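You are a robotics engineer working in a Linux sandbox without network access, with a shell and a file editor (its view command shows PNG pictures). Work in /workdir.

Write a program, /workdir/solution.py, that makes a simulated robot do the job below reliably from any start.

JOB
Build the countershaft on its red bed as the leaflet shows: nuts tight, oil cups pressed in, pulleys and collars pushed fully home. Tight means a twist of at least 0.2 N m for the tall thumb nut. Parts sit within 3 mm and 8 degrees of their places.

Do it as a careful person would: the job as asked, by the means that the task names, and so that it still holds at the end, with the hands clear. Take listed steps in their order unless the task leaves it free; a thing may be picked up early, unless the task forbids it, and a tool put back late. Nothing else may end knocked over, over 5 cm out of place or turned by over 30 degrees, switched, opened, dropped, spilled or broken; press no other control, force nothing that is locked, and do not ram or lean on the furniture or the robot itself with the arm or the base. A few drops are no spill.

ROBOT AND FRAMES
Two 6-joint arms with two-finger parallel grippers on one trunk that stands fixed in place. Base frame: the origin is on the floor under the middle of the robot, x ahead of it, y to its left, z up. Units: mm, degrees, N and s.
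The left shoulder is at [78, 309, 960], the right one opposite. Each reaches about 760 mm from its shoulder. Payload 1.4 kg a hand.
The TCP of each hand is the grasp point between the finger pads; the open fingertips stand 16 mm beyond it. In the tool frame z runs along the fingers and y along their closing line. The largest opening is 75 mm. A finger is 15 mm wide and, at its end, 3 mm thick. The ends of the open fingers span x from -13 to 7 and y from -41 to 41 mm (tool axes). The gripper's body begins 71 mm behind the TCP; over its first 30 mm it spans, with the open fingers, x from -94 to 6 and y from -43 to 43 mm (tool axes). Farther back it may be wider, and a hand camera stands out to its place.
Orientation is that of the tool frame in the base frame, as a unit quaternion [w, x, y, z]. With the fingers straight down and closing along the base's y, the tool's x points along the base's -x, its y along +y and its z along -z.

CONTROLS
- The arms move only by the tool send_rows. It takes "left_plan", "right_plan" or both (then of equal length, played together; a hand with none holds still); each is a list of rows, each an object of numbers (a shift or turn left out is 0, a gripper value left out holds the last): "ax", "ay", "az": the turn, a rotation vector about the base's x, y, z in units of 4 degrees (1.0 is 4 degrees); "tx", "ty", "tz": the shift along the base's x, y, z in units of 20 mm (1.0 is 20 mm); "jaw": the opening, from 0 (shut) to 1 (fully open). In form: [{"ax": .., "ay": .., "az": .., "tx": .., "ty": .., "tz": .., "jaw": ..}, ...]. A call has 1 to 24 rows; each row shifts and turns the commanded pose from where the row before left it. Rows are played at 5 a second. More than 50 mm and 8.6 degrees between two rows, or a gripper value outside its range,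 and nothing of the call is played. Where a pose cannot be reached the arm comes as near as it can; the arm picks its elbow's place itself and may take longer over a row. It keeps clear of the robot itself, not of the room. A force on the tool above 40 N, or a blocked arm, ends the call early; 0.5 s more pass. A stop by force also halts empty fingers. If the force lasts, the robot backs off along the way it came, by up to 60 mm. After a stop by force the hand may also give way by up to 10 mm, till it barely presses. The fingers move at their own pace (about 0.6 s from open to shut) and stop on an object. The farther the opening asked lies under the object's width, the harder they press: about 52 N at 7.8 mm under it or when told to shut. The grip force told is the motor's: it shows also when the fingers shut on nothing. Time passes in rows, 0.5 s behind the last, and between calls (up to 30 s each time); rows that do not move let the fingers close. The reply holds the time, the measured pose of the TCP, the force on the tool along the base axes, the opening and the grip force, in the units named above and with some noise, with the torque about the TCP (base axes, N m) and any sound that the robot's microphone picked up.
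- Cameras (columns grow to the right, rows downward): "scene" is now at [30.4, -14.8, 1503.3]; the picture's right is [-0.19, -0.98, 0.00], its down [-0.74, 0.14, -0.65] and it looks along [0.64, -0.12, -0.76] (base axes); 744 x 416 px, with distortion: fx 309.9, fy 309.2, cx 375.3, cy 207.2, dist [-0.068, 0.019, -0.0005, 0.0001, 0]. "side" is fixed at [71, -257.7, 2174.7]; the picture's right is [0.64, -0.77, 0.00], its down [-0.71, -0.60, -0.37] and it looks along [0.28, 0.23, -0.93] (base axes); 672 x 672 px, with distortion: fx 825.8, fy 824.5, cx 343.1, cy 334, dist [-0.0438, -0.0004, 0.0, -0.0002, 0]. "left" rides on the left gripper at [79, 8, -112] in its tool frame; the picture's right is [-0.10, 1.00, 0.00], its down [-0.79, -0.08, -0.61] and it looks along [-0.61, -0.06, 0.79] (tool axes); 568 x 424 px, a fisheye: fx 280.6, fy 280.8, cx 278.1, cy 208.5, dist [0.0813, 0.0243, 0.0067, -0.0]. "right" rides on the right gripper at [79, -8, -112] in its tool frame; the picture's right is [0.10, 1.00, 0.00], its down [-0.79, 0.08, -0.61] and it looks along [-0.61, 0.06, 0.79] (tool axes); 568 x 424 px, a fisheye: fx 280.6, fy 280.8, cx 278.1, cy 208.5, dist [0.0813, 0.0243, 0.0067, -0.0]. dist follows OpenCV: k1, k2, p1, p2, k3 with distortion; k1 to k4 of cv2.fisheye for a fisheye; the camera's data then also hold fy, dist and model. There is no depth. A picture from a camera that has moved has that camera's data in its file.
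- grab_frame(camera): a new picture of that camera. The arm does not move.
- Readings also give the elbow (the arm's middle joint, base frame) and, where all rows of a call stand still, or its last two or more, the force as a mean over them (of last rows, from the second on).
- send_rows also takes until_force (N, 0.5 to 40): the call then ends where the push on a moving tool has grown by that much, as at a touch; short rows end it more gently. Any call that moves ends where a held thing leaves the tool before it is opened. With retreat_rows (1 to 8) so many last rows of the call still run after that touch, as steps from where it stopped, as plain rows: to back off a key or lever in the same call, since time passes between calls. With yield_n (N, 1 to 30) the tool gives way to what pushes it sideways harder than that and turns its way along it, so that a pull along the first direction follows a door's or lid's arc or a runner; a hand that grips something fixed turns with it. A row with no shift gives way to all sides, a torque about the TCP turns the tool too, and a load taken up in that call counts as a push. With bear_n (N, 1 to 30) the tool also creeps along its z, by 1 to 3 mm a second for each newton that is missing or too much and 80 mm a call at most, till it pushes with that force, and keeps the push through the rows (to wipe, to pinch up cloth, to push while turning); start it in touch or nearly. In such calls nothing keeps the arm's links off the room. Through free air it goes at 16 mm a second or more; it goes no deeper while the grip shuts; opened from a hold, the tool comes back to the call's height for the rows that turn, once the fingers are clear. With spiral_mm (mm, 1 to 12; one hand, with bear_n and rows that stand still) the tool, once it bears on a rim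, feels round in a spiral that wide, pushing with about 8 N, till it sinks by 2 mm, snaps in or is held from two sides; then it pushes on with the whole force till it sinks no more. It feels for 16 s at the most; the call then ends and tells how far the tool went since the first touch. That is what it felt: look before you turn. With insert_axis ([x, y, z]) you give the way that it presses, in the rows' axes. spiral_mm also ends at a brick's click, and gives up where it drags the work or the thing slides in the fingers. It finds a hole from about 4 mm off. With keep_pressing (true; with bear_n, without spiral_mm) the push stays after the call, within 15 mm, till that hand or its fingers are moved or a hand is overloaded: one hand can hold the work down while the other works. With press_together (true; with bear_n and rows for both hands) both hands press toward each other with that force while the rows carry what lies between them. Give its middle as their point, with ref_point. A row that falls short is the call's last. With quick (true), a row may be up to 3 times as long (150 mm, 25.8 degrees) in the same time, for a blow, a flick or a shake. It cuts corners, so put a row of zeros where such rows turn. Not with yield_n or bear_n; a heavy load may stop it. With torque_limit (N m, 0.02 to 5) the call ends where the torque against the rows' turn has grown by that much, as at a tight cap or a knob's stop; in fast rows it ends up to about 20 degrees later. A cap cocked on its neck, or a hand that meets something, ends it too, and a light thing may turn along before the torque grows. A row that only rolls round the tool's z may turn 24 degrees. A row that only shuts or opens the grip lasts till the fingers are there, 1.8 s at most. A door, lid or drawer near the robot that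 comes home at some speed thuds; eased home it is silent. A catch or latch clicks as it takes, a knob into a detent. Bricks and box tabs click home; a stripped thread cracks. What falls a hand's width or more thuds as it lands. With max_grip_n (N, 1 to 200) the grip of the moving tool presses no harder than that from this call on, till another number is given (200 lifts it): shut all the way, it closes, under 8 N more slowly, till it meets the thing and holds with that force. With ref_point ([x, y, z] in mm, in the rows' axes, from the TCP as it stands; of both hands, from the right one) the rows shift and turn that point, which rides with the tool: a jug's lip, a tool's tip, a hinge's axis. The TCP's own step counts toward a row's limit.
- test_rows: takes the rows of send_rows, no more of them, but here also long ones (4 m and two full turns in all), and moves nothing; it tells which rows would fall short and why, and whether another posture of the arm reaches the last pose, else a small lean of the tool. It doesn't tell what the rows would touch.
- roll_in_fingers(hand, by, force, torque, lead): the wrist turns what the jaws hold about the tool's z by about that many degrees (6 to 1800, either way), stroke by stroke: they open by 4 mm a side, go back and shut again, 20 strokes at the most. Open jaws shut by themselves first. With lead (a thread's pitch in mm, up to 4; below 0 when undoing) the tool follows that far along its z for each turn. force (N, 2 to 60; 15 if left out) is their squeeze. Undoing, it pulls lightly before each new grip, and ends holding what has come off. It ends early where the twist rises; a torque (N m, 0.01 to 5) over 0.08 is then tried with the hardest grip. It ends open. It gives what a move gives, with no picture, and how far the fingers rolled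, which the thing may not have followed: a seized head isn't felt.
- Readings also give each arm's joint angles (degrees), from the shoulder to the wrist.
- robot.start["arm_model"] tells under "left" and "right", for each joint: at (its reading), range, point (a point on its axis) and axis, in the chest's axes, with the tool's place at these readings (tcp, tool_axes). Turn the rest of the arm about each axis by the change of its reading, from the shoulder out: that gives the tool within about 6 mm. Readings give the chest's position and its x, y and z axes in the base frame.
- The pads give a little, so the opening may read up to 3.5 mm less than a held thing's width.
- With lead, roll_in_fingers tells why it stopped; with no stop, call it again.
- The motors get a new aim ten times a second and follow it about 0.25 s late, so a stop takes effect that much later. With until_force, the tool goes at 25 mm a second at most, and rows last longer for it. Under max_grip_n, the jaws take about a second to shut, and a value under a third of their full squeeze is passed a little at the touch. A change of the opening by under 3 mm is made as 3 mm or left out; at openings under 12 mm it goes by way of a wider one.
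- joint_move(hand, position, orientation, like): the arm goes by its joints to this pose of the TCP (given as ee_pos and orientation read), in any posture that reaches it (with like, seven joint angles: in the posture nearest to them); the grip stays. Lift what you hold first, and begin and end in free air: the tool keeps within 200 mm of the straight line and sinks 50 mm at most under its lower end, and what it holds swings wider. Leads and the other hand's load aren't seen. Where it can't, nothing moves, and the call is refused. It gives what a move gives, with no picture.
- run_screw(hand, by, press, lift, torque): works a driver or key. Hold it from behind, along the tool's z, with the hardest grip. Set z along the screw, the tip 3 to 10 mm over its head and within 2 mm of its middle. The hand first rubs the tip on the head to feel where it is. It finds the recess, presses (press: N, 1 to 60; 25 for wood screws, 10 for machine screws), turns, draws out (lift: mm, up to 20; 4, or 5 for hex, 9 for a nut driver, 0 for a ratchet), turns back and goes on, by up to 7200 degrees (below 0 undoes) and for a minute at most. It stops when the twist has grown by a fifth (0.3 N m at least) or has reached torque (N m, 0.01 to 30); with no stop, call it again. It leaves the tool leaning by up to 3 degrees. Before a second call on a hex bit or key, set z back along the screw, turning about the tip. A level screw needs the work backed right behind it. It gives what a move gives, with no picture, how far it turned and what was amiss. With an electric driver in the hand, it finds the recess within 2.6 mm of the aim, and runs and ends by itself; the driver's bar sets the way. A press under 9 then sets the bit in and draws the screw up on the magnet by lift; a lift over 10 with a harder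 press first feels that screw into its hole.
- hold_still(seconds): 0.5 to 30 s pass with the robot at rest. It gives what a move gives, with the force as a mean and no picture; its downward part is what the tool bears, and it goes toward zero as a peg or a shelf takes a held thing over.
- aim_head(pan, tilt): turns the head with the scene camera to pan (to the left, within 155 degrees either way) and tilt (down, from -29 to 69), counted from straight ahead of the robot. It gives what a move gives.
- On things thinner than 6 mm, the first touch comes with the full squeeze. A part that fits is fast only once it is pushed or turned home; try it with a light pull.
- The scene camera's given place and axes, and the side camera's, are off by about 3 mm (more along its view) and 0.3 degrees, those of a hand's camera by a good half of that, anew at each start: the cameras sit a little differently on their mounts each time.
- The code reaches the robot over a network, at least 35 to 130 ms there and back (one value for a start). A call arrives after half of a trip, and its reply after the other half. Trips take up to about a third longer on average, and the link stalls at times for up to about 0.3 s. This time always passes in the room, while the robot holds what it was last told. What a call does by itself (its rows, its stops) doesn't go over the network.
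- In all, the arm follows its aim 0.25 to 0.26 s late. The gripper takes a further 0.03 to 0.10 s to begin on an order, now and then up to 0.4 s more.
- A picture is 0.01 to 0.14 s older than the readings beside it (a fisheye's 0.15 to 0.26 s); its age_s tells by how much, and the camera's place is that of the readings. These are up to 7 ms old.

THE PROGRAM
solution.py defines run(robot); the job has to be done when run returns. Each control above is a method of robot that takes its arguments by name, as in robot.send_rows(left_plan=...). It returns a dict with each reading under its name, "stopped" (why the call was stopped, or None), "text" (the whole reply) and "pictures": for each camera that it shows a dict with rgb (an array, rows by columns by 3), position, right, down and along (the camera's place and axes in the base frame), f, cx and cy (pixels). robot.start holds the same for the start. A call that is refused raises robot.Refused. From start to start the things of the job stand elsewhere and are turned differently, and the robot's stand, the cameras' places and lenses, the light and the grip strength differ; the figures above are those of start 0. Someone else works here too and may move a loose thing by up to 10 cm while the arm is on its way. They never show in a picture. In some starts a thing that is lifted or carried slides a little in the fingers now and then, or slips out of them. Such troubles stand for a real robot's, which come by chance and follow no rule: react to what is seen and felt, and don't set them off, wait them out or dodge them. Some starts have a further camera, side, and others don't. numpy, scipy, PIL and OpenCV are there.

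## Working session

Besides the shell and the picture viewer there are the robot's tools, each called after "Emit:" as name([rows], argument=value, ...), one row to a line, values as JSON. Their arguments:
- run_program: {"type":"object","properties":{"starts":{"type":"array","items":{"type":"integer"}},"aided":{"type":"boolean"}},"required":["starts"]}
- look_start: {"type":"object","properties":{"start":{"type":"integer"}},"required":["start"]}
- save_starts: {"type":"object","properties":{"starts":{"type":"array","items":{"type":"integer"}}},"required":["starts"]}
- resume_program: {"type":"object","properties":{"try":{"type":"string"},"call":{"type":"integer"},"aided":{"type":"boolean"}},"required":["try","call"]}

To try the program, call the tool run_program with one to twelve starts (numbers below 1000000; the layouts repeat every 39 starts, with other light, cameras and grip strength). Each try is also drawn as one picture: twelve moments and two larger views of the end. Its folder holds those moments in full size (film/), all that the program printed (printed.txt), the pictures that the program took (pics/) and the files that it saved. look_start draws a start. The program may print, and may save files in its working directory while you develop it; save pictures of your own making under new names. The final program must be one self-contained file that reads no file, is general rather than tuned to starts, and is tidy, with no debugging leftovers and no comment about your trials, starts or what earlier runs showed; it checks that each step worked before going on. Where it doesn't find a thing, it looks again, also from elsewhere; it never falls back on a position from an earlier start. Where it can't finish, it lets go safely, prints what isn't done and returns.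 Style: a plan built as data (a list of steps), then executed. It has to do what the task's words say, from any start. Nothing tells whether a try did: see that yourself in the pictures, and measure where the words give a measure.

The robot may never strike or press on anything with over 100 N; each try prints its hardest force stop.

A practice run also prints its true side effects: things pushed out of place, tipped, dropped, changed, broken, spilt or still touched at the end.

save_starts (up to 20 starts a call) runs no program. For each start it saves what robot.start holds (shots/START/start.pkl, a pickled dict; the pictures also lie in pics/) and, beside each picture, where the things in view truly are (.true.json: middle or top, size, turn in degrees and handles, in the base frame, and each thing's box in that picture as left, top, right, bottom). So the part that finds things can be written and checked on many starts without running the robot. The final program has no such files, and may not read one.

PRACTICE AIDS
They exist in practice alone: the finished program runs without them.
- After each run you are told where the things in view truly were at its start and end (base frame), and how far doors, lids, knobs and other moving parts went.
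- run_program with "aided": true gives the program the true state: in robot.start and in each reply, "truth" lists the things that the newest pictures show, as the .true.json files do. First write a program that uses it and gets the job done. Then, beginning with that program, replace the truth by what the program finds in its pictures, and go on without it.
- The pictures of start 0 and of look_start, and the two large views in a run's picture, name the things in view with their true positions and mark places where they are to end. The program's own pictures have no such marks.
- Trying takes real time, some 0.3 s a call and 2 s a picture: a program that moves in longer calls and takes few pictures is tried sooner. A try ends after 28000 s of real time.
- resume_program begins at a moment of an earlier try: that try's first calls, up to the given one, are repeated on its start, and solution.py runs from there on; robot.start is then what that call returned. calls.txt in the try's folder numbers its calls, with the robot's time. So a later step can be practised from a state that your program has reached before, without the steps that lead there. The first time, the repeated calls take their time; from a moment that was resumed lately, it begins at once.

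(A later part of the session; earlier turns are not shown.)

```bash
cd /workdir; cat src/e_kinds.py src/f_world.py src/g_routes.py
```

```text
# ---------------------------------------------------------------- how the parts lie and how they are held

# `twins` turn a thing into itself. `kit` lists how it is laid out: its attitude, its height over the ground and
# what holds it there. `rests` list how else it may lie: its attitude, and the turns from there at which it may
# be let go to end up so.
Kind = collections.namedtuple('Kind', 'material twins kit weight holds rests', defaults=(0, (), ()))
Hold = collections.namedtuple('Hold', 'cost width T')
LEVEL, ROUND = np.eye(4), range(-180, 180, 5)


def about(axis, angles):
    return np.array([turn(**{axis: a}) for a in angles])


def pinch(point, axes, short=0.):
    """The tool's pose with its fingertips so far short of a point."""
    return shift(*point) @ axes @ shift(z=-TIP - short)


def fan(width, point, short, cost=0., tilts=ROUND, yaw=0.):
    """Holds that lean more or less about the closing line."""
    return [Hold(cost, width, pinch(point, aim(t, yaw), short)) for t in tilts]


def stem(material, weight, width, height, holder, lift, lean):
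    """A round part that stands upright and is held by its head."""
    rests = [(turn(x=90), about('x', (-30, 0, 30))), (turn(x=lean), []), (turn(x=180), about('x', (-25, 0)))]
    return Kind(material, about('z', range(0, 360, 15)), [(LEVEL, lift, holder)], weight,
                fan(width, (0, 0, height), -5) + fan(width, (0, 0, height), -2.5, 2), rests)


def ring(kind, material, weight, short):
    """A ring that stands on its edge and is held by its faces, or else by its rim."""
    radius, half, _ = SHAPES[kind].corners.max(0)
    holds = fan(2 * half, (0, 0, 0), short, tilts=(0, 5)) if short else []
    for depth, cost in ((7, 0), (5, 1), (2.5, 3)):
        holds += fan(2 * radius, (0, half - 1.2, 0), -depth, cost + 8 * bool(short), range(0, 181, 10), -90)
    return Kind(material, WHEEL, [(LEVEL, .3, 'chocks')], weight, holds, [(turn(x=90), about('x', (0, 20)))])


HALF_TURN = about('z', (0, 180))
WHEEL = (about('y', range(0, 360, 10))[:, None] @ HALF_TURN).reshape(-1, 4, 4)
KINDS = {
    'bed': Kind('red', HALF_TURN, [(LEVEL, 0, None)]),
    'tray': Kind('wood', HALF_TURN, [(LEVEL, 0, None)]),
    'rest': Kind('wood', HALF_TURN, [(LEVEL, 0, None)]),
    'shell': Kind('bronze', HALF_TURN, [(LEVEL, 4.4, 'blocks'), (turn(y=180), 0, None)], .3,
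                  fan(34.8, (0, 0, -13), -.5, tilts=range(-90, 91, 3)) + fan(34.8, (0, 0, 0), 13.2, tilts=range(117, 244, 3))
                  + fan(35, (0, 0, -2), -5, 6, yaw=90),
                  [(LEVEL, about('y', (0, 50, 95))), (turn(y=180), about('y', (0, 35))), (turn(x=90), about('x', (-12, 0, 12)))]),
    'cap': Kind('red', HALF_TURN, [(LEVEL, 0, None)], 1.2,
                sum((fan(28, (x, 0, 0), 19.5, abs(x) / 4, range(-69, 70, 3)) for x in (-11, 0, 11)), fan(28, (0, 0, 19), -4, 4)),
                [(LEVEL, [LEVEL]), (turn(x=90), []), (turn(y=180), [])]),
    'shaft': Kind('steel', WHEEL, [(LEVEL, 10.5, None)], 5, fan(24, (0, 0, 0), -8, tilts=range(-45, 46, 15), yaw=90),
                  [(LEVEL, [])]),
    'nut': stem('black', .4, 24.6, 23, 'peg', 0, 73.4),
    'oil cup': stem('brass', .2, 16.5, 20, 'socket', 2, 80),
    'spacer': ring('spacer', 'brass', .3, None),
    'collar': ring('collar', 'black', .5, 9.8),
    'vee pulley': ring('vee pulley', 'steel', 2.5, 11.5),
    'flanged pulley': ring('flanged pulley', 'steel', 3.2, 11.5),
}


def standing(kind, axes, lift=0.):
    """The pose of a thing in an attitude with its middle over the origin and its lowest point at a height."""
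    x, y, _ = apply(axes, SHAPES[kind].centre)
    return shift(-x, -y, lift - apply(axes, SHAPES[kind].corners)[:, 2].min()) @ axes


def headings(kind, axes, step):
    """The turns about the upright that make a thing in an attitude look different."""
    turns = []
    for yaw in about('z', np.arange(-90, 270, step)):
        if all(angle_between(yaw @ axes, other @ axes @ KINDS[kind].twins).min() > 6 for other in turns):
            turns.append(yaw)
    return turns


# ---------------------------------------------------------------- the bench as it is known

NEW, STILL = (1.5, 1.5, 0, 0, 0, .7), (.15, .15, 0, 0, 0, .1)
SURE = 1.08
FURNITURE = {'bed': 1, 'tray': 2, 'rest': 1}
WORK_AREA = (395, 770), (-420, 500)


class Relief:
    """How high things stand over the bench, with a margin round them."""
    CORNER, SIZE = np.array([300, -620]), (1300, 600)

    def __init__(self, things, margin=0):
        heights = np.full(self.SIZE, BENCH, np.float32)
        faces = [face for t in things for slab in t.shape.slabs for face in slab.faces(t.T)]
        for corners in sorted(faces, key=lambda c: c[:, 2].max()):
            cv2.fillConvexPoly(heights, np.round(corners[:, :2] - self.CORNER).astype(np.int32), corners[:, 2].max())
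        self.heights = cv2.dilate(heights, cv2.getStructuringElement(cv2.MORPH_ELLIPSE, (2 * margin + 1,) * 2))

    def under(self, points):
        u, v = np.clip(np.round(points[..., :2] - self.CORNER), 0, np.array(self.SIZE[::-1]) - 1).astype(int).T
        return self.heights[v, u].T

    def chart(self, step):
        """The points of the work area, by x and y."""
        x, y = (np.arange(*limits, step) for limits in WORK_AREA)
        flat = grid(x, y)
        return np.c_[flat, self.under(flat)].reshape(len(x), len(y), 3)


class Scene:
    """The things on the bench, and how to find them in pictures."""

    def __init__(self):
        self.things, self.holders = [], []

    def all(self, *kinds):
        return [t for t in self.things if t.kind in kinds]

    def near(self, point, reach, without=None):
        return [t for t in self.things if t is not without and norm(t.middle - point) < t.shape.radius + reach]

    def blockers(self, picture, thing):
        return [picture.solid(t) for t in self.near(thing.middle, thing.shape.radius + 70, thing)]

    def distance(self, points, without=None):
        """How far points are from the bench's top and the things on it, up to 15."""
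        near = np.minimum(points[..., 2] - BENCH, 15)
        for thing in self.things + self.holders:
            if thing is not without:
                corners = apply(thing.T, thing.shape.corners)
                close = ((points > corners.min(0) - 15) & (points < corners.max(0) + 15)).all(-1)
                near[close] = np.minimum(near[close], thing.shape.distance(apply(inv(thing.T), points[close])))
        return near

    def colour(self, picture, kind, without=None):
        """How likely each pixel shows a kind's material, and where none of the other things is in the way."""
        material = KINDS[kind].material
        others = [t for t in self.things if t is not without and (t.kind not in FURNITURE or KINDS[t.kind].material == material)]
        clear = picture.free & picture.bench & ~picture.silhouette(others)
        return picture.stuff(material) * clear, clear

    def evidence(self, pictures, thing):
        """How well a thing's edges and colour agree with the pictures, up to 2. NaN if none shows enough of it."""
        scores = []
        for picture in pictures:
            if picture.free[picture.spots(apply(thing.T, thing.shape.corners))].mean() > .7:
                trial = refine(Thing(thing.kind, thing.T, (1, 1, 0, 0, 0, 1)), [(picture, self.blockers(picture, thing))], (1.5, 1, .7))
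                own, (colour, clear) = picture.silhouette([trial]), self.colour(picture, thing.kind, thing)
                if clear[own].sum() > .6 * own.sum() + 30:
                    around = ndimage.maximum_filter(own, 13)
                    scores.append(trial.match + 2 * colour[own].sum() / (clear[own].sum() + colour[around].sum()))
        return sum(scores) / (len(scores) + .03) if scores else np.nan

    def detect(self, picture, kind, ways):
        """Things of a kind that a picture may show besides the known ones, lying in one of the ways given."""
        radius, size = SHAPES[kind].radius, np.ptp(SHAPES[kind].corners, axis=0).min()
        ground = Relief([] if kind in FURNITURE else self.all(*FURNITURE)).chart(3)
        far = norm(ground - picture.T[:3, 3])
        shown = self.colour(picture, kind)[0][picture.spots(ground.reshape(-1, 3) + min(.7 * size, 25) * UP)]
        density = ndimage.gaussian_filter(shown.reshape(far.shape), radius / 8)
        peaks = (density == ndimage.maximum_filter(density, int(radius / 2))) & (density > .06) & (far < 300 + 12 * radius * (radius > 50))
        span = np.linspace(-1, 1, 21) * (6 + radius / 2.4)
        changes = grid(span, span, [0], [0], [0], np.linspace(-6, 6, 3 if radius < 50 else 5))
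        for k in np.argsort(-density[peaks])[:5]:
            for axes, lift, holder in ways:
                things = [Thing(kind, shift(*ground[peaks][k]) @ yaw @ standing(kind, axes, lift), (2, 2, 0, 0, 0, 4), holder)
                          for yaw in headings(kind, axes, 15)]
                blockers = self.blockers(picture, things[0])
                if radius > 50:
                    blur = max(1.3, round(.06 * span[-1] * picture.focal[0] / far[peaks][k]))
                    things = seek(picture, things, changes, blockers, 3, blur)
                yield from seek(picture, things, changes / (4 if radius > 50 else 1), blockers, 2)

    def candidates(self, picture, kinds, fallen):
        """What a picture may show of some kinds, laid out or else fallen in any way; the likeliest first."""
        found = [(self.evidence([picture], thing), thing) for kind in kinds for thing in
                 self.detect(picture, kind, KINDS[kind].kit + [(axes, 0, None) for axes, _ in KINDS[kind].rests if fallen])]
        return [thing for _, thing in sorted((f for f in found if f[0] > SURE - .2 * fallen), key=lambda f: -f[0])]

    def identify(self, pictures, wanted, fallen=False):
        """Adds as many things of each kind as are wanted, if the pictures show them; gives them."""
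        found = [(0, thing) for picture in pictures for thing in self.candidates(picture, wanted, fallen)[:12 if fallen else None]]
        for _, thing in found * fallen:
            leaning = Thing(thing.kind, thing.T, (2, 2, 2, 8, 8, 8))
            found.append((.07, refine(leaning, [(p, self.blockers(p, thing)) for p in pictures], (4, 3, 2, 1.3, .9, .7))))
        scores = np.nan_to_num([self.evidence(pictures, thing) - doubt for doubt, thing in found])
        added, wanted = [], collections.Counter(wanted)
        for k in np.argsort(-scores):
            thing = found[k][1]
            apart = all(t.shape.distance(apply(inv(t.T), thing.middle)) > 5 and norm(t.middle - thing.middle) > 18 for t in added)
            if apart or fallen and (scores > scores[k]).sum() < 5: print('    cand', thing.kind, round(scores[k], 2), thing.middle.round(1), thing.T[2, :3], found[k][0], 'taken' * bool(apart and scores[k] > SURE and wanted[thing.kind]))  #D
            if scores[k] > SURE and wanted[thing.kind] and apart:
                wanted[thing.kind] -= 1
                thing.loosen(NEW)
                added.append(thing)
        self.things += added
        return added


class Bench(Scene):
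    """The scene with the robot at work in it."""

    def __init__(self, robot):
        super().__init__()
        self.robot = robot
        self.arms = {hand: Arm(robot, hand) for hand in SIDES}
        self.placed, self.busy, self.doubtful = {}, None, None

    @property
    def snaps(self):
        return sum(arm.snaps for arm in self.arms.values())

    def loose(self):
        return [t for t in self.things if t.kind not in FURNITURE and t not in self.placed.values()]

    def unseat(self, thing):
        self.placed = {name: t for name, t in self.placed.items() if t is not thing}

    def lose(self, thing):
        """Strikes out a thing that is not where it was thought to be."""
        self.unseat(thing)
        self.things, self.doubtful = [t for t in self.things if t is not thing], thing.middle

    def glance(self, arm):
        """Takes a picture with the hand's camera, and corrects the arm's body and the things by it. Gives it with
        the fingers ruled out and as it is. Its `match` is 0 if it does not show what is known."""
        picture, bare = arm.view()
        things = self.near(picture.T[:3, 3], 330 if arm.trained else 600)
        held = [(arm.held.shape, inv(arm.mount) @ arm.grip)] if arm.held else []
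        for wide in (False, True)[not arm.trained:]:
            if things and picture.match < .62:
                trial, copies = copy.copy(picture), [copy.copy(t) for t in things]
                if wide:
                    register(trial, copies)
                match = fit(trial, copies, held, (2, 2, 2, .6, .6, .6))
                jump = gap(arm.tool, trial.T @ inv(arm.mount))
                if match < .62: print('    fit', wide, round(match, 2), jump.round(1))  #D
                if match > max(picture.match, .5) and (not arm.trained or norm(jump * np.repeat([1, 5], 3)) < 120 * (match - .4)):
                    picture.match, bare.T, fitted = match, trial.T, copies
        if picture.match:
            picture.T = bare.T
            arm.learn(picture.T @ inv(arm.mount))
            for thing, other in zip(things, fitted):
                thing.T = other.T
        return picture, bare

    def look(self, arm, slid=(.1, .1, .3, .1, .3, .1)):
        """A glance that has to show what is known, and that also corrects the grip on a held thing."""
        picture, bare = self.glance(arm)
        if not picture.match:
            raise Trouble('the bench does not look as it did')
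        if arm.held:
            self.check_grip(arm, bare, slid)
        return picture

    def check_grip(self, arm, picture, slack):
        """Fits the held thing, which can only slide and turn between the pads."""
        thing = arm.held
        thing.T = arm.carried
        thing.loosen(slack, arm.pads)
        blockers = self.blockers(picture, thing)
        best = refine(thing, [(picture, blockers)], (1.3, .9, .7))
        if self.distance(apply(thing.T, thing.shape.corners)).min() > 2:
            thing.loosen((.3, .1, 1, .1, 1.5, .1), arm.pads)
            guesses = [thing.after([0, 0, 0, 0, angle, 0]) for angle in range(-18, 19, 6)]
            slid = seek(picture, guesses, grid(range(-4, 5), [0], range(-12, 3), [0], (-2, 0, 2), [0]), blockers)[0]
            print('    grip', round(best.match, 2), round(slid.match, 2), untwist(inv(arm.pads) @ slid.T @ thing.pivot).round(1))  #D
            best = slid if slid.match > best.match + .1 else best
        thing.T, thing.match, arm.grip = best.T, best.match, inv(arm.tool) @ best.T


# ---------------------------------------------------------------- choosing a hand, a hold and a route

SPARE = 14.
# The part is taken at the pose `start` in the hold given. If it cannot go to its seat so, it is set down at `stop`.
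Route = collections.namedtuple('Route', 'score arm thing start hold stop')


def hand_points(opening):
    """Points on the fingers, the gripper's body, the camera and the wrist, and the berth that each needs."""
    at = np.r_[np.linspace(0, 2, 7), np.linspace(2.5, 6, 8), 7]
    z, front, thickness, back = (np.interp(at, range(len(FINGER)), column) for column in FINGER.T)
    fingers = [np.c_[front + share * (back - front), side * (opening / 2 + t * thickness), z]
               for side in (-1, 1) for share, t in ((0, 0), (0, 1), (.3, 0), (.3, 1), (.65, 0), (.65, .8), (1, 0), (1, .6))]
    body = grid(np.linspace(-94, 6, 7), np.linspace(-43, 43, 7), (-71, -100))
    camera = [(x, y, z) for x, z in ((62, -112), (79, -95), (96, -112), (79, -135)) for y in (-21, 0, 21)]
    wrist = [np.c_[arc(45, 0, 330, 12, (-44, 0)), np.full(12, z)] for z in (-135, -170, -205)]
    points = np.vstack([*fingers, body, camera, *wrist])
    return points, np.interp(points[:, 2], (-50, -15), (6, 0))


def rate(bench, arm, poses, openings, wanted, moves=(), without=None):
    """Scores tool poses by the arm's ease there and after each of the moves, and by the hand's berth."""
    scores = np.min([arm.body.ease(move @ poses) for move in (LEVEL, *moves)], 0)
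    openings = np.broadcast_to(openings, len(poses))
    for opening in np.unique(openings):
        rows = (scores > NEVER) & (openings == opening)
        points, berth = hand_points(opening)
        clear = (bench.distance(apply(poses[rows], points), without) - berth).min(1)
        scores[rows] += np.where(clear > 0, 2 * np.minimum(clear - wanted, 0), NEVER)
    return scores


def suit(bench, arm, thing, T, spare, wanted, moves=(shift(z=70),), among=True):
    """The tool's poses, by twin and hold, on a part at the pose T, and their scores. Steep fingers are best."""
    _, widths, holds = map(np.array, zip(*KINDS[thing.kind].holds))
    poses = (T @ KINDS[thing.kind].twins)[:, None] @ holds
    tilts = np.degrees(np.arccos(-poses[..., 2, 2].clip(-1, 1)))
    scores, steep = np.full(tilts.shape, NEVER), (tilts < 68) & among
    if steep.any():
        scores[steep] = rate(bench, arm, poses[steep], (widths + 0 * tilts)[steep] + spare, wanted, moves, thing)
    return poses, scores - tilts / 15 - 3 * poses[..., 2, 0].clip(0)


def free_spots(bench, thing):
    """Flat and free places before each arm and between them, and which arms they serve."""
    ground = Relief([t for t in bench.things + bench.holders if t is not thing]).chart(2)
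    heights = ground[..., 2]
    flat = (ndimage.morphological_gradient(heights, 3) < 1) & (heights < BENCH + 13)
    room = 2 * ndimage.distance_transform_edt(np.pad(flat, 1))[1:-1, 1:-1]
    middle = bench.placed['bed'].middle[1]
    for side in (1, 0, -1):
        scores = np.where(room > 22, room.clip(0, 40) - norm(ground[..., :2] - (450, middle + 230 * side)) / 10, NEVER)
        yield ground.reshape(-1, 3)[scores.argmax()], [arm for arm in bench.arms.values() if arm.side * side >= 0]


def stops(bench, thing, ends):
    """For each arm and hold, the best way to go on by setting the part down and taking it anew: its score, and the
    part's pose as it is let go. `ends` are each arm's scores for the holds at the seat."""
    kind, picks, drops = KINDS[thing.kind], [], {arm: [] for arm in ends}
    costs = np.array([hold.cost for hold in kind.holds])
    for (point, arms), (axes, tips) in itertools.product(free_spots(bench, thing), kind.rests):
        for yaw in headings(thing.kind, axes, 45) if len(tips) else ():
            lying = shift(*point) @ yaw @ standing(thing.kind, axes)
            if bench.distance(apply(shift(z=4) @ lying, thing.shape.corners), thing).min() > 2:
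                for arm, tip in itertools.product(arms, tips):
                    T = shift(*point) @ yaw @ standing(thing.kind, tip @ axes)
                    scores = suit(bench, arm, thing, T, 10, 2)[1] - angle_between(tip, LEVEL) / 20
                    drops[arm].append((len(picks), scores.max(0), T @ kind.twins[scores.argmax(0)]))
                picks.append({arm: suit(bench, arm, thing, lying, SPARE, 4)[1].max(0) - costs for arm in arms})
    values, onward = dict(ends), {}
    for _ in range(3 * bool(picks)):
        worth = [max((scores + values[arm]).max() for arm, scores in pick.items()) - 10 for pick in picks]
        for arm in filter(drops.get, ends):
            scores = np.array([worth[k] + there for k, there, _ in drops[arm]])
            onward[arm] = scores.max(0), [drops[arm][k][2][h] for h, k in enumerate(scores.argmax(0))]
            values[arm] = np.maximum(ends[arm], onward[arm][0])
    return onward


def choose_route(bench, seat, whim):
    """The best route for one of the loose parts that fit a seat. With some whim, one of the better ones."""
    things = [t for t in bench.loose() if t.kind == seat.step.kind]
    if not things:
        raise Trouble(f'no {seat.step.kind} is to be found')
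    kind, routes = KINDS[seat.step.kind], []
    costs = np.array([hold.cost for hold in kind.holds]) + whim * np.random.default_rng(whim).random(len(kind.holds))

    def offer(arm, thing, onward, ends, tools):
        """Adds the best way of an arm to take a thing and bring it to the end that belongs to the hold."""
        poses, scores = suit(bench, arm, thing, thing.T, SPARE, 4, among=onward > NEVER)
        scores = scores + onward - costs - angle_between(poses, tools) / 40
        twin, h = np.unravel_index(scores.argmax(), scores.shape)
        across = max(0, -arm.side * (thing.middle - seat.at()[:3, 3])[1]) + max(0, -arm.side * seat.step.at[1, 3])
        hold = kind.holds[h]._replace(T=inv(ends[h]) @ tools[h])
        if scores[twin, h] > NEVER:
            routes.append(Route(scores[twin, h] - across / 50, arm, thing, poses[twin, h] @ inv(hold.T), hold, ends[h]))

    ends, holds = {}, np.array([hold.T for hold in kind.holds])
    for arm in bench.arms.values():
        seated = min(things, key=lambda t: norm(t.middle - seat.at()[:3, 3]))
        poses, scores = suit(bench, arm, seated, seat.at(seat.step.rest), 4, 2, seat.moves())
        ends[arm] = scores.max(0)
        for thing in things:
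            offer(arm, thing, ends[arm], [seat.at(seat.step.rest)] * len(holds), poses[scores.argmax(0), range(len(holds))])
    routes = [route._replace(stop=None) for route in routes]
    for thing in () if routes else things:
        for arm, (onward, places) in stops(bench, thing, ends).items():
            offer(arm, thing, onward, places, np.array(places) @ holds)
    if not routes:
        raise Trouble(f'no hand can take the {seat.step.kind} to its place')
    return max(routes, key=lambda route: route.score)
```

```bash
cd /workdir; cat src/h_moves.py src/i_steps.py
```

```text
# ---------------------------------------------------------------- moving about and looking round

def travel(bench, arm, goal, opening=None):
    """Goes up, across over everything, and down to a pose. The other arm makes way first."""
    if bench.busy not in (None, arm):
        park(bench)
    bench.busy = arm
    relief, end = Relief(bench.things + bench.holders, 6), arm.posture(goal)
    points = hand_points(max(arm.opening, opening or 0))[0]
    if arm.held:
        points = np.vstack([points, apply(arm.grip, arm.held.shape.corners)])
    floor = BENCH + 70 * bool(missing(bench))
    count = 3 + int(norm(gap(arm.tool, goal) * np.repeat([1, 3], 3)) / 8)
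    poses = np.array([arm.body.at(q) for q in np.linspace(arm.joints, end, count)])
    swept = apply(poses, points)
    clear = (poses[:, 2, 3] + (relief.under(swept).clip(floor) - swept[..., 2]).max(1)).max() + 14
    poses[:, 2, 3] = np.maximum(clear, np.linspace(poses[0, 2, 3], goal[2, 3], count))
    if clear > arm.tool[2, 3] + 5:
        arm.move(poses[0], pace=25)
    if clear > goal[2, 3] + 5:
        arm.move(*poses[1:], opening=opening)
        arm.move(goal, pace=25)
    else:
        arm.move(*poses[1:-1], goal, opening=opening)


def parking(arm):
    return shift(390, 420 * arm.side, 930) @ aim(15)


def park(bench):
    if bench.busy:
        travel(bench, bench.busy, parking(bench.busy))
        bench.busy = None


def survey(bench, point, distance=210, tilt=0, aside=0, arm=None):
    """Looks at a point past the open fingers, as nearly from the distance and the direction given as will do."""
    arm = arm or bench.arms['left' if point[1] > bench.placed['bed'].middle[1] else 'right']
    yaw = np.degrees(np.arctan2(*(point - arm.chain.points[0])[1::-1])) / 2
    options = grid(range(0, 61, 5), range(-60, 61, 10), range(0, 81, 20))
    poses = np.array([shift(*point) @ aim(t, yaw + a) @ shift(.3 * (distance + d) - 79, 0, 112 - .95 * (distance + d))
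                      for t, a, d in options])
    scores = rate(bench, arm, poses, OPEN, 12) - np.abs(options - (tilt, aside * arm.side, 0)) @ (.1, .05, .05)
    scores[poses[:, 2, 3] < BENCH + 100 * bool(missing(bench))] = NEVER
    travel(bench, arm, poses[scores.argmax()], OPEN)
    return bench.glance(arm)[0]


def missing(bench):
    """How many parts of each kind are not accounted for."""
    known = bench.things + [arm.held for arm in bench.arms.values() if arm.held]
    return collections.Counter(step.kind for step in PLAN) - collections.Counter(t.kind for t in known)


def furniture(bench):
    """The bed, the trays and the shaft's rest as the head's camera shows them, and its picture."""
    park(bench)
    for pan, tilt in ((0, 54), (12, 48), (-12, 60)):
        bench.robot.aim_head(pan=pan, tilt=tilt)
        scene, picture = Scene(), Picture(bench.robot.grab_frame(camera='scene')['pictures']['scene'])
        for kind, count in FURNITURE.items():
            scene.identify([picture], {kind: count})
        if len(scene.things) == sum(FURNITURE.values()):
            break
    return scene, picture


def take_stock(bench):
    """Finds the furniture from the head, and then, from the hands, the parts as they are laid out on it."""
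    for arm in bench.arms.values():
        arm.jump(parking(arm))
    bench.things, bench.holders, pictures = furniture(bench)[0].things, [], []
    if not bench.all('bed'):
        raise Trouble('the bed is not in sight')
    bed = bench.placed['bed'] = bench.all('bed')[0]
    bed.T = max(bed.T @ HALF_TURN, key=lambda T: T[0, 0])
    for arm in bench.arms.values():
        arm.trained = False
        front = np.mean([t.middle for t in bench.all('rest', 'bed') + bench.all('rest')], 0) * (1, 1, 0) + BENCH * UP
        for point, distance, tilt in ((bed.middle + (0, 90 * arm.side, -40), 300, 20), (front, 250, 10)):
            picture = survey(bench, point, distance, tilt, -10, arm)
            arm.trained |= picture.match > 0
        pictures.append(picture)
        for tray in bench.all('tray'):
            if (tray.middle - bed.middle)[1] * arm.side > 0:
                pictures += [survey(bench, tray.middle + (x, 0, 0), 240, arm=arm) for x in (-65, 55)]
    pictures = [p for p in pictures if p.match]
    for thing in bench.identify(pictures, missing(bench)):
        if thing.holder:
            below = Relief(bench.all(*FURNITURE)).under(thing.middle)
            bench.holders.append(Thing(thing.holder, shift(*thing.middle[:2], below) @ turn(z=heading(thing.T))))
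    for picture in pictures:
        fit(picture, bench.near(picture.T[:3, 3], 330), [], (2, 2, 2, .6, .6, .6))
    for thing in bench.things:
        thing.loosen(STILL)


def follow_furniture(bench):
    """Checks from the head whether a piece of furniture was moved, and takes along what is on it."""
    scene, picture = furniture(bench)
    for piece in bench.all(*FURNITURE):
        found = min(scene.all(piece.kind), key=lambda t: norm(t.middle - piece.middle), default=piece)
        T = min(found.T @ HALF_TURN, key=lambda T: angle_between(T, piece.T))
        change = gap(piece.T, T)
        print('  furniture', piece.kind, change.round(1))  #D
        if (12 < norm(change[:3]) or 6 < abs(change[5])) and norm(change[:3]) < 160:
            if not Scene().evidence([picture], piece) > Scene().evidence([picture], found) - .25:
                move, size = T @ inv(piece.T), piece.shape.corners.max(0)[:2]
                riders = [t for t in bench.things + bench.holders if (np.abs(apply(inv(piece.T), t.middle)[:2]) < size).all()]
                for thing in set(riders + list(bench.placed.values()) * (piece.kind == 'bed')):
                    thing.T = move @ thing.T


def search(bench):
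    """Checks the loose parts round the place that is in doubt, and looks farther afield for any that are missing."""
    first = bench.placed['bed'].middle if bench.doubtful is None else bench.doubtful
    spots = grid((450, 560, 670), range(-360, 481, 120), [BENCH])
    for point in [np.r_[first[:2], BENCH + 20], *spots[np.argsort(norm(spots - first))]]:
        picture = survey(bench, point, 230)
        for thing in bench.loose() * bool(picture.match):
            if norm(thing.middle - point) < 150 and bench.evidence([picture], thing) < .9:
                print('  gone', thing.kind, thing.middle, bench.evidence([picture], thing))  #D
                bench.lose(thing)
        hints = bench.candidates(picture, missing(bench), True)
        for aside in (35, -35):
            if hints and missing(bench):
                second = survey(bench, hints[0].middle, 200, 35, aside, bench.busy)
                for thing in bench.identify([picture, second], missing(bench), True):
                    thing.loosen(STILL)
                    hints = [t for t in hints if norm(t.middle - thing.middle) > 25]
        if not missing(bench):
            break
    bench.doubtful = None


# ---------------------------------------------------------------- taking and placing

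def take(bench, route):
    """Grips a thing and lifts it a little."""
    arm, thing, hold = route.arm, route.thing, route.hold
    thing.T = route.start
    thing.loosen(STILL)
    travel(bench, arm, thing.T @ hold.T @ shift(z=-35), hold.width + SPARE)
    picture = bench.look(arm)
    thing.loosen((1, 1, .1, .2, .2, 1.5))
    blockers, span = bench.blockers(picture, thing), np.arange(-7, 7.1)
    there = refine(thing, [(picture, blockers)])
    aside = seek(picture, [thing], grid(span, span, [0], [0], [0], range(-12, 13, 3)), blockers)[0]
    print('  found', round(there.match, 2), gap(thing.T, there.T).round(1), round(aside.match, 2), gap(thing.T, aside.T).round(1))  #D
    if max(there.match, aside.match) < .4:
        bench.lose(thing)
        raise Trouble(f'the {thing.kind} is no longer where it was')
    thing.T = aside.T if aside.match > there.match + .05 else there.T
    thing.loosen((.4, .4, .1, .1, .1, .5))
    arm.move(thing.T @ hold.T @ shift(z=-2.5), pace=12, free=False)
    bench.look(arm)
    ok = arm.reach(thing.T @ hold.T, across=1.5, upright=1, tries=10)
    print('  take', thing.kind, ok, gap(arm.tool, thing.T @ hold.T).round(1), 'c', bench.robot.n)  #D
    arm.jaws(0)
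    thing.loosen(STILL)
    bare = bench.glance(arm)[1]
    bench.lose(thing)
    if abs(arm.opening + 1 - hold.width) > 2.5:
        raise Trouble(f'the fingers missed the {thing.kind}')
    pads = shift(z=PAD)
    off = untwist(inv(arm.tool @ pads) @ thing.T @ hold.T @ pads)
    print('  opening', arm.opening, arm.reply[arm.hand + '_finger_force'], 'off', off.round(1))  #D
    arm.grip = pads @ twist(off * (1, 0, 1, 0, 1, 0)) @ inv(hold.T @ pads)
    arm.held, arm.width, arm.source, arm.load, bench.doubtful = thing, arm.opening, thing.T, KINDS[thing.kind].weight, None
    bench.check_grip(arm, bare, (.7, .2, .1, .2, .3, .2))
    arm.move(shift(z=30) @ arm.tool, pace=12, free=False)
    bench.look(arm, (.2, .15, .7, .3, 1.5, .3))


def let_go(bench, arm, spare=10):
    thing, arm.held, arm.load = arm.held, None, 0.
    thing.T = arm.carried
    thing.loosen(STILL)
    bench.things.append(thing)
    arm.jaws(arm.opening + spare)


def withdraw(arm):
    arm.move(arm.tool @ shift(z=-35), pace=12, free=False)


def set_down(bench, arm, T):
    """Lowers the held thing to a pose and lets go. How it then lies is in doubt."""
    travel(bench, arm, shift(z=12) @ T @ inv(arm.grip))
    bench.glance(arm)
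    arm.reach(shift(z=3) @ T @ inv(arm.grip), arm.grip[:3, 3])
    arm.move(T @ inv(arm.grip), pace=6, free=False)
    arm.press(-2 * UP, arm.carried[:3, 3], (.5, 1, 1))
    bench.doubtful = T[:3, 3]
    let_go(bench, arm)
    withdraw(arm)


def peck(bench, arm, seat, aside=0., tries=16):
    """Brings the held thing in past its rim. No joint turns back within a stroke, so strokes repeat well,
    and each is corrected by where the last one ended. After misses they spread out round the aim."""
    def joints(out, across=0.):
        return arm.posture(pose(aside + across) @ seat.at(out) @ inv(arm.grip))

    def offset():
        out, across = seat.offset(arm.carried)
        return out - rim, across - aside

    rim, way = seat.step.rim, seat.way
    sense = np.where(joints(rim - 3) < joints(rim + 3), -1, 1)
    plane = np.array([unit(np.cross(way, [1, 0, 0])), unit(np.cross(way, np.cross(way, [1, 0, 0])))])
    fix, misses = np.zeros(3), 0
    for attempt in range(tries):
        near = joints(rim + 3.5, fix)
        far = near - sense * np.maximum(sense * (near - joints(rim + 16, fix)), .8)
        if attempt:
            back = shift(*(-way * max(9 - offset()[0], 1))) @ arm.tool
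            arm.move(back, arm.body.at(far), pace=12, free=False)
        else:
            travel(bench, arm, arm.body.at(far))
        if not attempt or misses % 3 == 2:
            bench.look(arm)
            if rate(bench, arm, seat.at(seat.step.rest + 1.5)[None] @ inv(arm.grip), arm.opening, 0)[0] == NEVER:
                raise Trouble(f'the {arm.held.kind} has shifted too far in the fingers')
        target = .5 * np.sqrt(max(misses - 1, 0)) * np.array([np.cos(2.4 * misses), np.sin(2.4 * misses)]) @ plane
        near, end = joints(rim + 3.5, fix + target), joints(rim - 3, fix + target)
        lead = arm.lead([near - sense, near])[0] - near
        arm.send([far + (near - far) * share + lead for share in (.25, .5, .7, .85, .95, 1, 1)])
        out, across = offset()
        print('  air %.1f' % out, across, target)  #D
        if norm(across - target) < 1.1 + .1 * attempt:
            arm.send([q + lead for q in np.linspace(near, end, 4)[1:]])
            start, point = arm.order, arm.carried[:3, 3]
            arm.press(3 * way, point)
            if offset()[0] > -4:
                arm.press(3 * way, point, (1.3, 1.6, 2, 2, 1), start)
            bench.look(arm)
            out, across = offset()
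            print('  peck', attempt, round(out, 1), across, 'part', gap(seat.at(), arm.carried))  #D
            if out < -3.2:
                bench.placed[seat.step.name] = arm.held
                return
            misses += 1
        fix -= .8 * (across - target)
    arm.move(shift(*(-12 * way)) @ arm.tool, pace=12, free=False)
    raise Trouble(f'the {arm.held.kind} does not go in')


def nudge(arm, point, way):
    """Eases the held thing along a way, a little harder each time, till it is level with a point."""
    def out():
        return (point - arm.carried[:3, 3]) @ way

    step = .15
    for _ in range(16):
        before = out()
        if before < .4:
            return
        arm.press(step * way, arm.carried[:3, 3], (1, 1))
        step = min(1.4 * step, .4) if before - out() < .15 else .12


# ---------------------------------------------------------------- the ways to put a part in its place

PITCH, FIRST_TURN = 1.25, 36
FIRM = .15  # N m: a twist read above this is the nut's, not the arm's friction


class Seat:
    """The place of a step's part. It follows the part that it is on."""

    def __init__(self, bench, step):
        self.base, self.step = bench.placed[step.base], step

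    def at(self, out=0.):
        return self.base.T @ pose(out * self.step.out) @ self.step.at

    @property
    def way(self):
        return -self.base.T[:3, :3] @ self.step.out

    def offset(self, T):
        """How far out of the seat a pose is, and its shift across the way in."""
        miss = T[:3, 3] - self.at()[:3, 3]
        return -miss @ self.way, miss - (miss @ self.way) * self.way

    def moves(self):
        """Where else the hand has to bring the part, from where it lets go of it."""
        end = self.at(self.step.rest)
        return [T @ inv(end) for T in (self.at(self.step.rim + 20), end @ turn(z=-FIRST_TURN * (self.step.kind == 'nut')))]


def gauge(bench, seat, expected=0.):
    """Looks at a part that was put on its seat, and tells how far out of it it stands."""
    thing, arm, point = bench.placed[seat.step.name], bench.busy, seat.at(expected)[:3, 3]
    close = arm and norm(arm.tool[:3, 3] - point) < 75 and arm.opening > 15
    picture = bench.look(arm) if close else survey(bench, point, 160, 25)
    guesses = [Thing(thing.kind, seat.at(out) @ turn(y=lean)) for out in (expected, *np.arange(0, seat.step.rim + 2))
               for lean in (0, -8, 8, -16, 16)[:5 if thing.kind == 'shell' else 1]]
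    for guess in guesses:
        guess.loosen((.4, .8, .6, 1, 2, 1), guess.T)
    blockers = bench.blockers(picture, thing)
    there, other = refine(guesses[0], [(picture, blockers)]), seek(picture, guesses, np.zeros((1, 6)), blockers)[0]
    best = other if other.match > there.match + .03 else there
    print('  gauge', thing.kind, round(there.match, 2), round(other.match, 2), untwist(inv(seat.at()) @ best.T))  #D
    if best.match < .4:
        bench.lose(thing)
        raise Trouble(f'the {thing.kind} is not in its place')
    thing.T = best.T
    thing.loosen(.1)
    return seat.offset(thing.T)[0]


def lay(bench, arm, seat):
    """Lowers a shell, the shaft or a cap into its seat. An upper shell comes down clear of the shaft's shoulder."""
    outward = np.sign(seat.step.at[1, 3]) * seat.base.T[:3, 1] * (seat.step.at[2, 2] < 0)
    peck(bench, arm, seat, 1.5 * outward)
    if outward.any():
        arm.send([arm.eased] * 3)
        nudge(arm, seat.at()[:3, 3], -outward)
    out = seat.offset(arm.carried)[0]
    if out > 2:
        arm.move(shift(z=-out) @ arm.tool, pace=6, free=False)
    arm.press(-6 * UP, arm.carried[:3, 3], start=arm.eased)
    print('  laid', untwist(inv(seat.at()) @ arm.carried))  #D
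    let_go(bench, arm)
    withdraw(arm)


def check_seated(bench, seat):
    thing = bench.placed[seat.step.name]
    gauge(bench, seat)
    miss = gap(seat.at(), thing.T)
    if norm(miss[:3]) > 2.2 or norm(miss[3:]) > 9:
        bench.unseat(thing)
        raise Trouble(f'the {thing.kind} is not seated')


def swing(arm, centre, hold, first, last, opening=None):
    """Takes the hand round the upright axis of a pose, from one angle to another."""
    angles = np.linspace(first, last, 2 + int(abs(first - last) / 7.6))
    arm.send(arm.lead(arm.trace(centre @ turn(z=a) @ hold for a in angles)), [opening])


def start_thread(bench, arm, seat):
    """Sets a nut on its stud and gives it a first turn."""
    peck(bench, arm, seat)
    arm.load, end = -4., seat.at(seat.step.rest)
    arm.move(*(end @ turn(z=-a) @ inv(arm.grip) for a in np.linspace(0, FIRST_TURN, 5)[1:]), pace=45, free=False)
    let_go(bench, arm)
    bench.placed[seat.step.name].T = seat.at(seat.step.rest - .3)
    withdraw(arm)


def widest_sweep(bench, seat):
    """The hand and the hold on a nut's head that can swing farthest round it, and the ends of that swing."""
    angles, sweeps = np.arange(-120, 121, 6), []
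    for arm, tilt in itertools.product(bench.arms.values(), range(20, 63, 3)):
        hold = pinch((3, 0, 19.5), aim(tilt))
        scores = rate(bench, arm, seat.at() @ about('z', angles) @ hold, 36, 1.5, [shift(z=30)], bench.placed[seat.step.name])
        runs, count = ndimage.label(scores > -2.5)
        for run in range(1, count + 1):
            low, high = angles[runs == run][[0, -1]]
            middle, half = (low + high) / 2, min((high - low) / 2, 60)
            if half >= 12:
                sweeps.append((2 * half - tilt + 25 * (arm is bench.busy), arm, hold, middle + half, middle - half))
    if not sweeps:
        raise Trouble('there is no room to turn the nut')
    return max(sweeps, key=lambda sweep: sweep[0])[1:]


def tighten(bench, seat):
    """Turns a nut down stroke by stroke, and on until it resists so that it slips in the hardest grip."""
    nut, rest = bench.placed[seat.step.name], seat.step.rest
    arm, hold, first, last = widest_sweep(bench, seat)
    print('  sweep', arm.hand, np.degrees(np.arccos(-hold[2, 2])).round(), first, last)  #D
    out, lead, firm = seat.offset(nut.T)[0], PITCH * (first - last) / 360, 0
    travel(bench, arm, seat.at(out) @ turn(z=first) @ hold @ shift(z=-25), 36)
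    out = gauge(bench, seat, out)
    if out > rest + 2.5:
        bench.unseat(nut)
        raise Trouble('the nut is not on its stud')
    arm.move(seat.at(out) @ turn(z=first) @ hold, pace=12, free=False)
    for _ in range(12 + int(2 / lead)):
        strokes = int(min(out - .3, 2) / lead)
        for _ in range(strokes):
            arm.load = -2. * (out > rest - 1.5)
            swing(arm, seat.at(out), hold, first, last, 0)
            out, arm.load = out - lead, 0.
            swing(arm, seat.at(out), hold, last, first, 36)
        if strokes < 1:
            for a, b in itertools.pairwise(np.linspace(first, last, 2 + int((first - last) / 25))):
                if firm < 4:
                    swing(arm, seat.at(out), hold, a, b, 0)
                    firm, end = firm + (arm.reply[arm.hand + '_torque'][2] > FIRM), b
                    print('   twist', arm.reply[arm.hand + '_torque'], arm.reply[arm.hand + '_finger_force'])  #D
            if firm == 4:
                break
            swing(arm, seat.at(out), hold, end, first, 36)
            out = max(out - lead, 0)
        nut.T = seat.at(out)
        out = gauge(bench, seat, out)
    arm.jaws(36)
    withdraw(arm)
    if gauge(bench, seat) > 1 or firm < 4:
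        raise Trouble('the nut is not tight')


def pokes(kind):
    """The opening, and poses in a part's frame with their costs, that put the fingertips on its outer face."""
    radius, face, top = SHAPES[kind].corners.max(0)
    if kind == 'oil cup':
        return 0, [(tilt / 10, shift(z=top) @ aim(tilt, yaw) @ shift(-6.5, 0, -TIP)) for tilt, yaw in grid(range(10, 61, 5), range(-60, 61, 15))]
    leans = [(lean, 180, 6.5) for lean in (10, 20, 30, 40)] + [(lean, 0, -6.5) for lean in (50, 60)]
    return min(radius + 7.5, 30), [(abs(round_) / 20 + (lean == 10), shift(y=face) @ turn(y=round_) @ aim(lean, -90, roll) @ shift(-edge, 0, -TIP))
                                   for round_ in range(-90, 91, 10) for lean, roll, edge in leans]


def push(bench, seat, out, force):
    """Pushes a part home with the fingertips."""
    thing, way, arms = bench.placed[seat.step.name], seat.way, list(bench.arms.values())
    opening, options = pokes(thing.kind)
    costs, poses = map(np.array, zip(*options))
    scores = np.array([rate(bench, arm, seat.at() @ poses, opening, 1, [pose(-(out + 10) * way)], thing) - costs for arm in arms])
    if scores.max() == NEVER:
        raise Trouble(f'no hand can push the {thing.kind}')
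    arm, poke = arms[scores.max(1).argmax()], poses[scores.max(0).argmax()]
    print('  push', arm.hand, scores.max().round(1), (seat.at() @ poke)[:3, :3].T.ravel(), out)  #D
    travel(bench, arm, seat.at(out + 10) @ poke @ shift(z=-30), opening)
    bench.look(arm)
    arm.move(seat.at(out + 10) @ poke, pace=12, free=False)
    arm.reach(seat.at(out + 4) @ poke, (0, 0, TIP), upright=1.5)
    arm.move(seat.at() @ poke, pace=8, free=False)
    arm.press(force * way, apply(arm.tool, (0, 0, TIP)))
    print('  pushed', untwist(inv(seat.at()) @ arm.tool @ inv(poke)), arm.reply[arm.hand + '_force'])  #D
    arm.send([(arm.order + arm.q) / 2, arm.q])
    thing.T, clear = seat.at(), pose(-8 * way) @ arm.tool
    arm.move(clear, clear @ shift(z=-30), pace=12, free=False)
    survey(bench, thing.middle, 160, 25, arm=arm)


def set_cup(bench, arm, seat):
    """Sets an oil cup in its hole and presses till it snaps in."""
    peck(bench, arm, seat)
    start, snaps = arm.eased, bench.snaps
    for force in (10, 15, 20, 25, 29):
        if bench.snaps == snaps:
            arm.press(-force * UP, arm.carried[:3, 3], (.85, 1, 1, 1), start)
            print('  press', force, untwist(inv(seat.at()) @ arm.carried), arm.reply[arm.hand + '_force'])  #D
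    arm.send([(arm.order + arm.q) / 2, arm.q])
    arm.held.snapped = bench.snaps > snaps
    let_go(bench, arm)
    withdraw(arm)


def check_cup(bench, seat):
    """Presses on the cup's lid unless it was heard to snap in and is seen to be down."""
    cup, out = bench.placed[seat.step.name], gauge(bench, seat)
    for force in (25, 30):
        if out > 1.5 or not cup.snapped:
            snaps = bench.snaps
            push(bench, seat, max(out, 0), force)
            cup.snapped, out = cup.snapped or bench.snaps > snaps, gauge(bench, seat)
    if out > 1.5:
        raise Trouble('the oil cup is not pressed in')


def slide_on(bench, arm, seat):
    """Threads a ring on the shaft and slides it in as far as the fingers have room."""
    peck(bench, arm, seat)
    points, berth = hand_points(arm.opening + 7)
    poses = np.array([seat.at(out) @ inv(arm.grip) for out in np.arange(seat.offset(arm.carried)[0], -1, -.5)])
    count = np.cumprod(((bench.distance(apply(poses, points)) - berth).min(1) > 1) & (arm.body.ease(poses) > NEVER)).sum()
    if count > 2:
        arm.move(poses[count - 1], pace=8, free=False)
    bench.look(arm)
    print('  slid', count / 2, untwist(inv(seat.at(seat.step.rim)) @ arm.carried), arm.order - arm.q)  #D
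    let_go(bench, arm, 7)
    withdraw(arm)


def push_home(bench, seat):
    """Pushes a ring till it is seen to be home. The shaft gives way by its end play."""
    out = gauge(bench, seat, seat.offset(bench.placed[seat.step.name].T)[0])
    for force in (10, 16, 22):
        seat.base.loosen((.1, 1, .1, .05, 0, .05), seat.base.T)
        push(bench, seat, max(out, 0), force)
        out = gauge(bench, seat)
        seat.base.loosen(.1)
        if out < 1.2:
            return
    raise Trouble(f'the {seat.step.kind} is not home')
```

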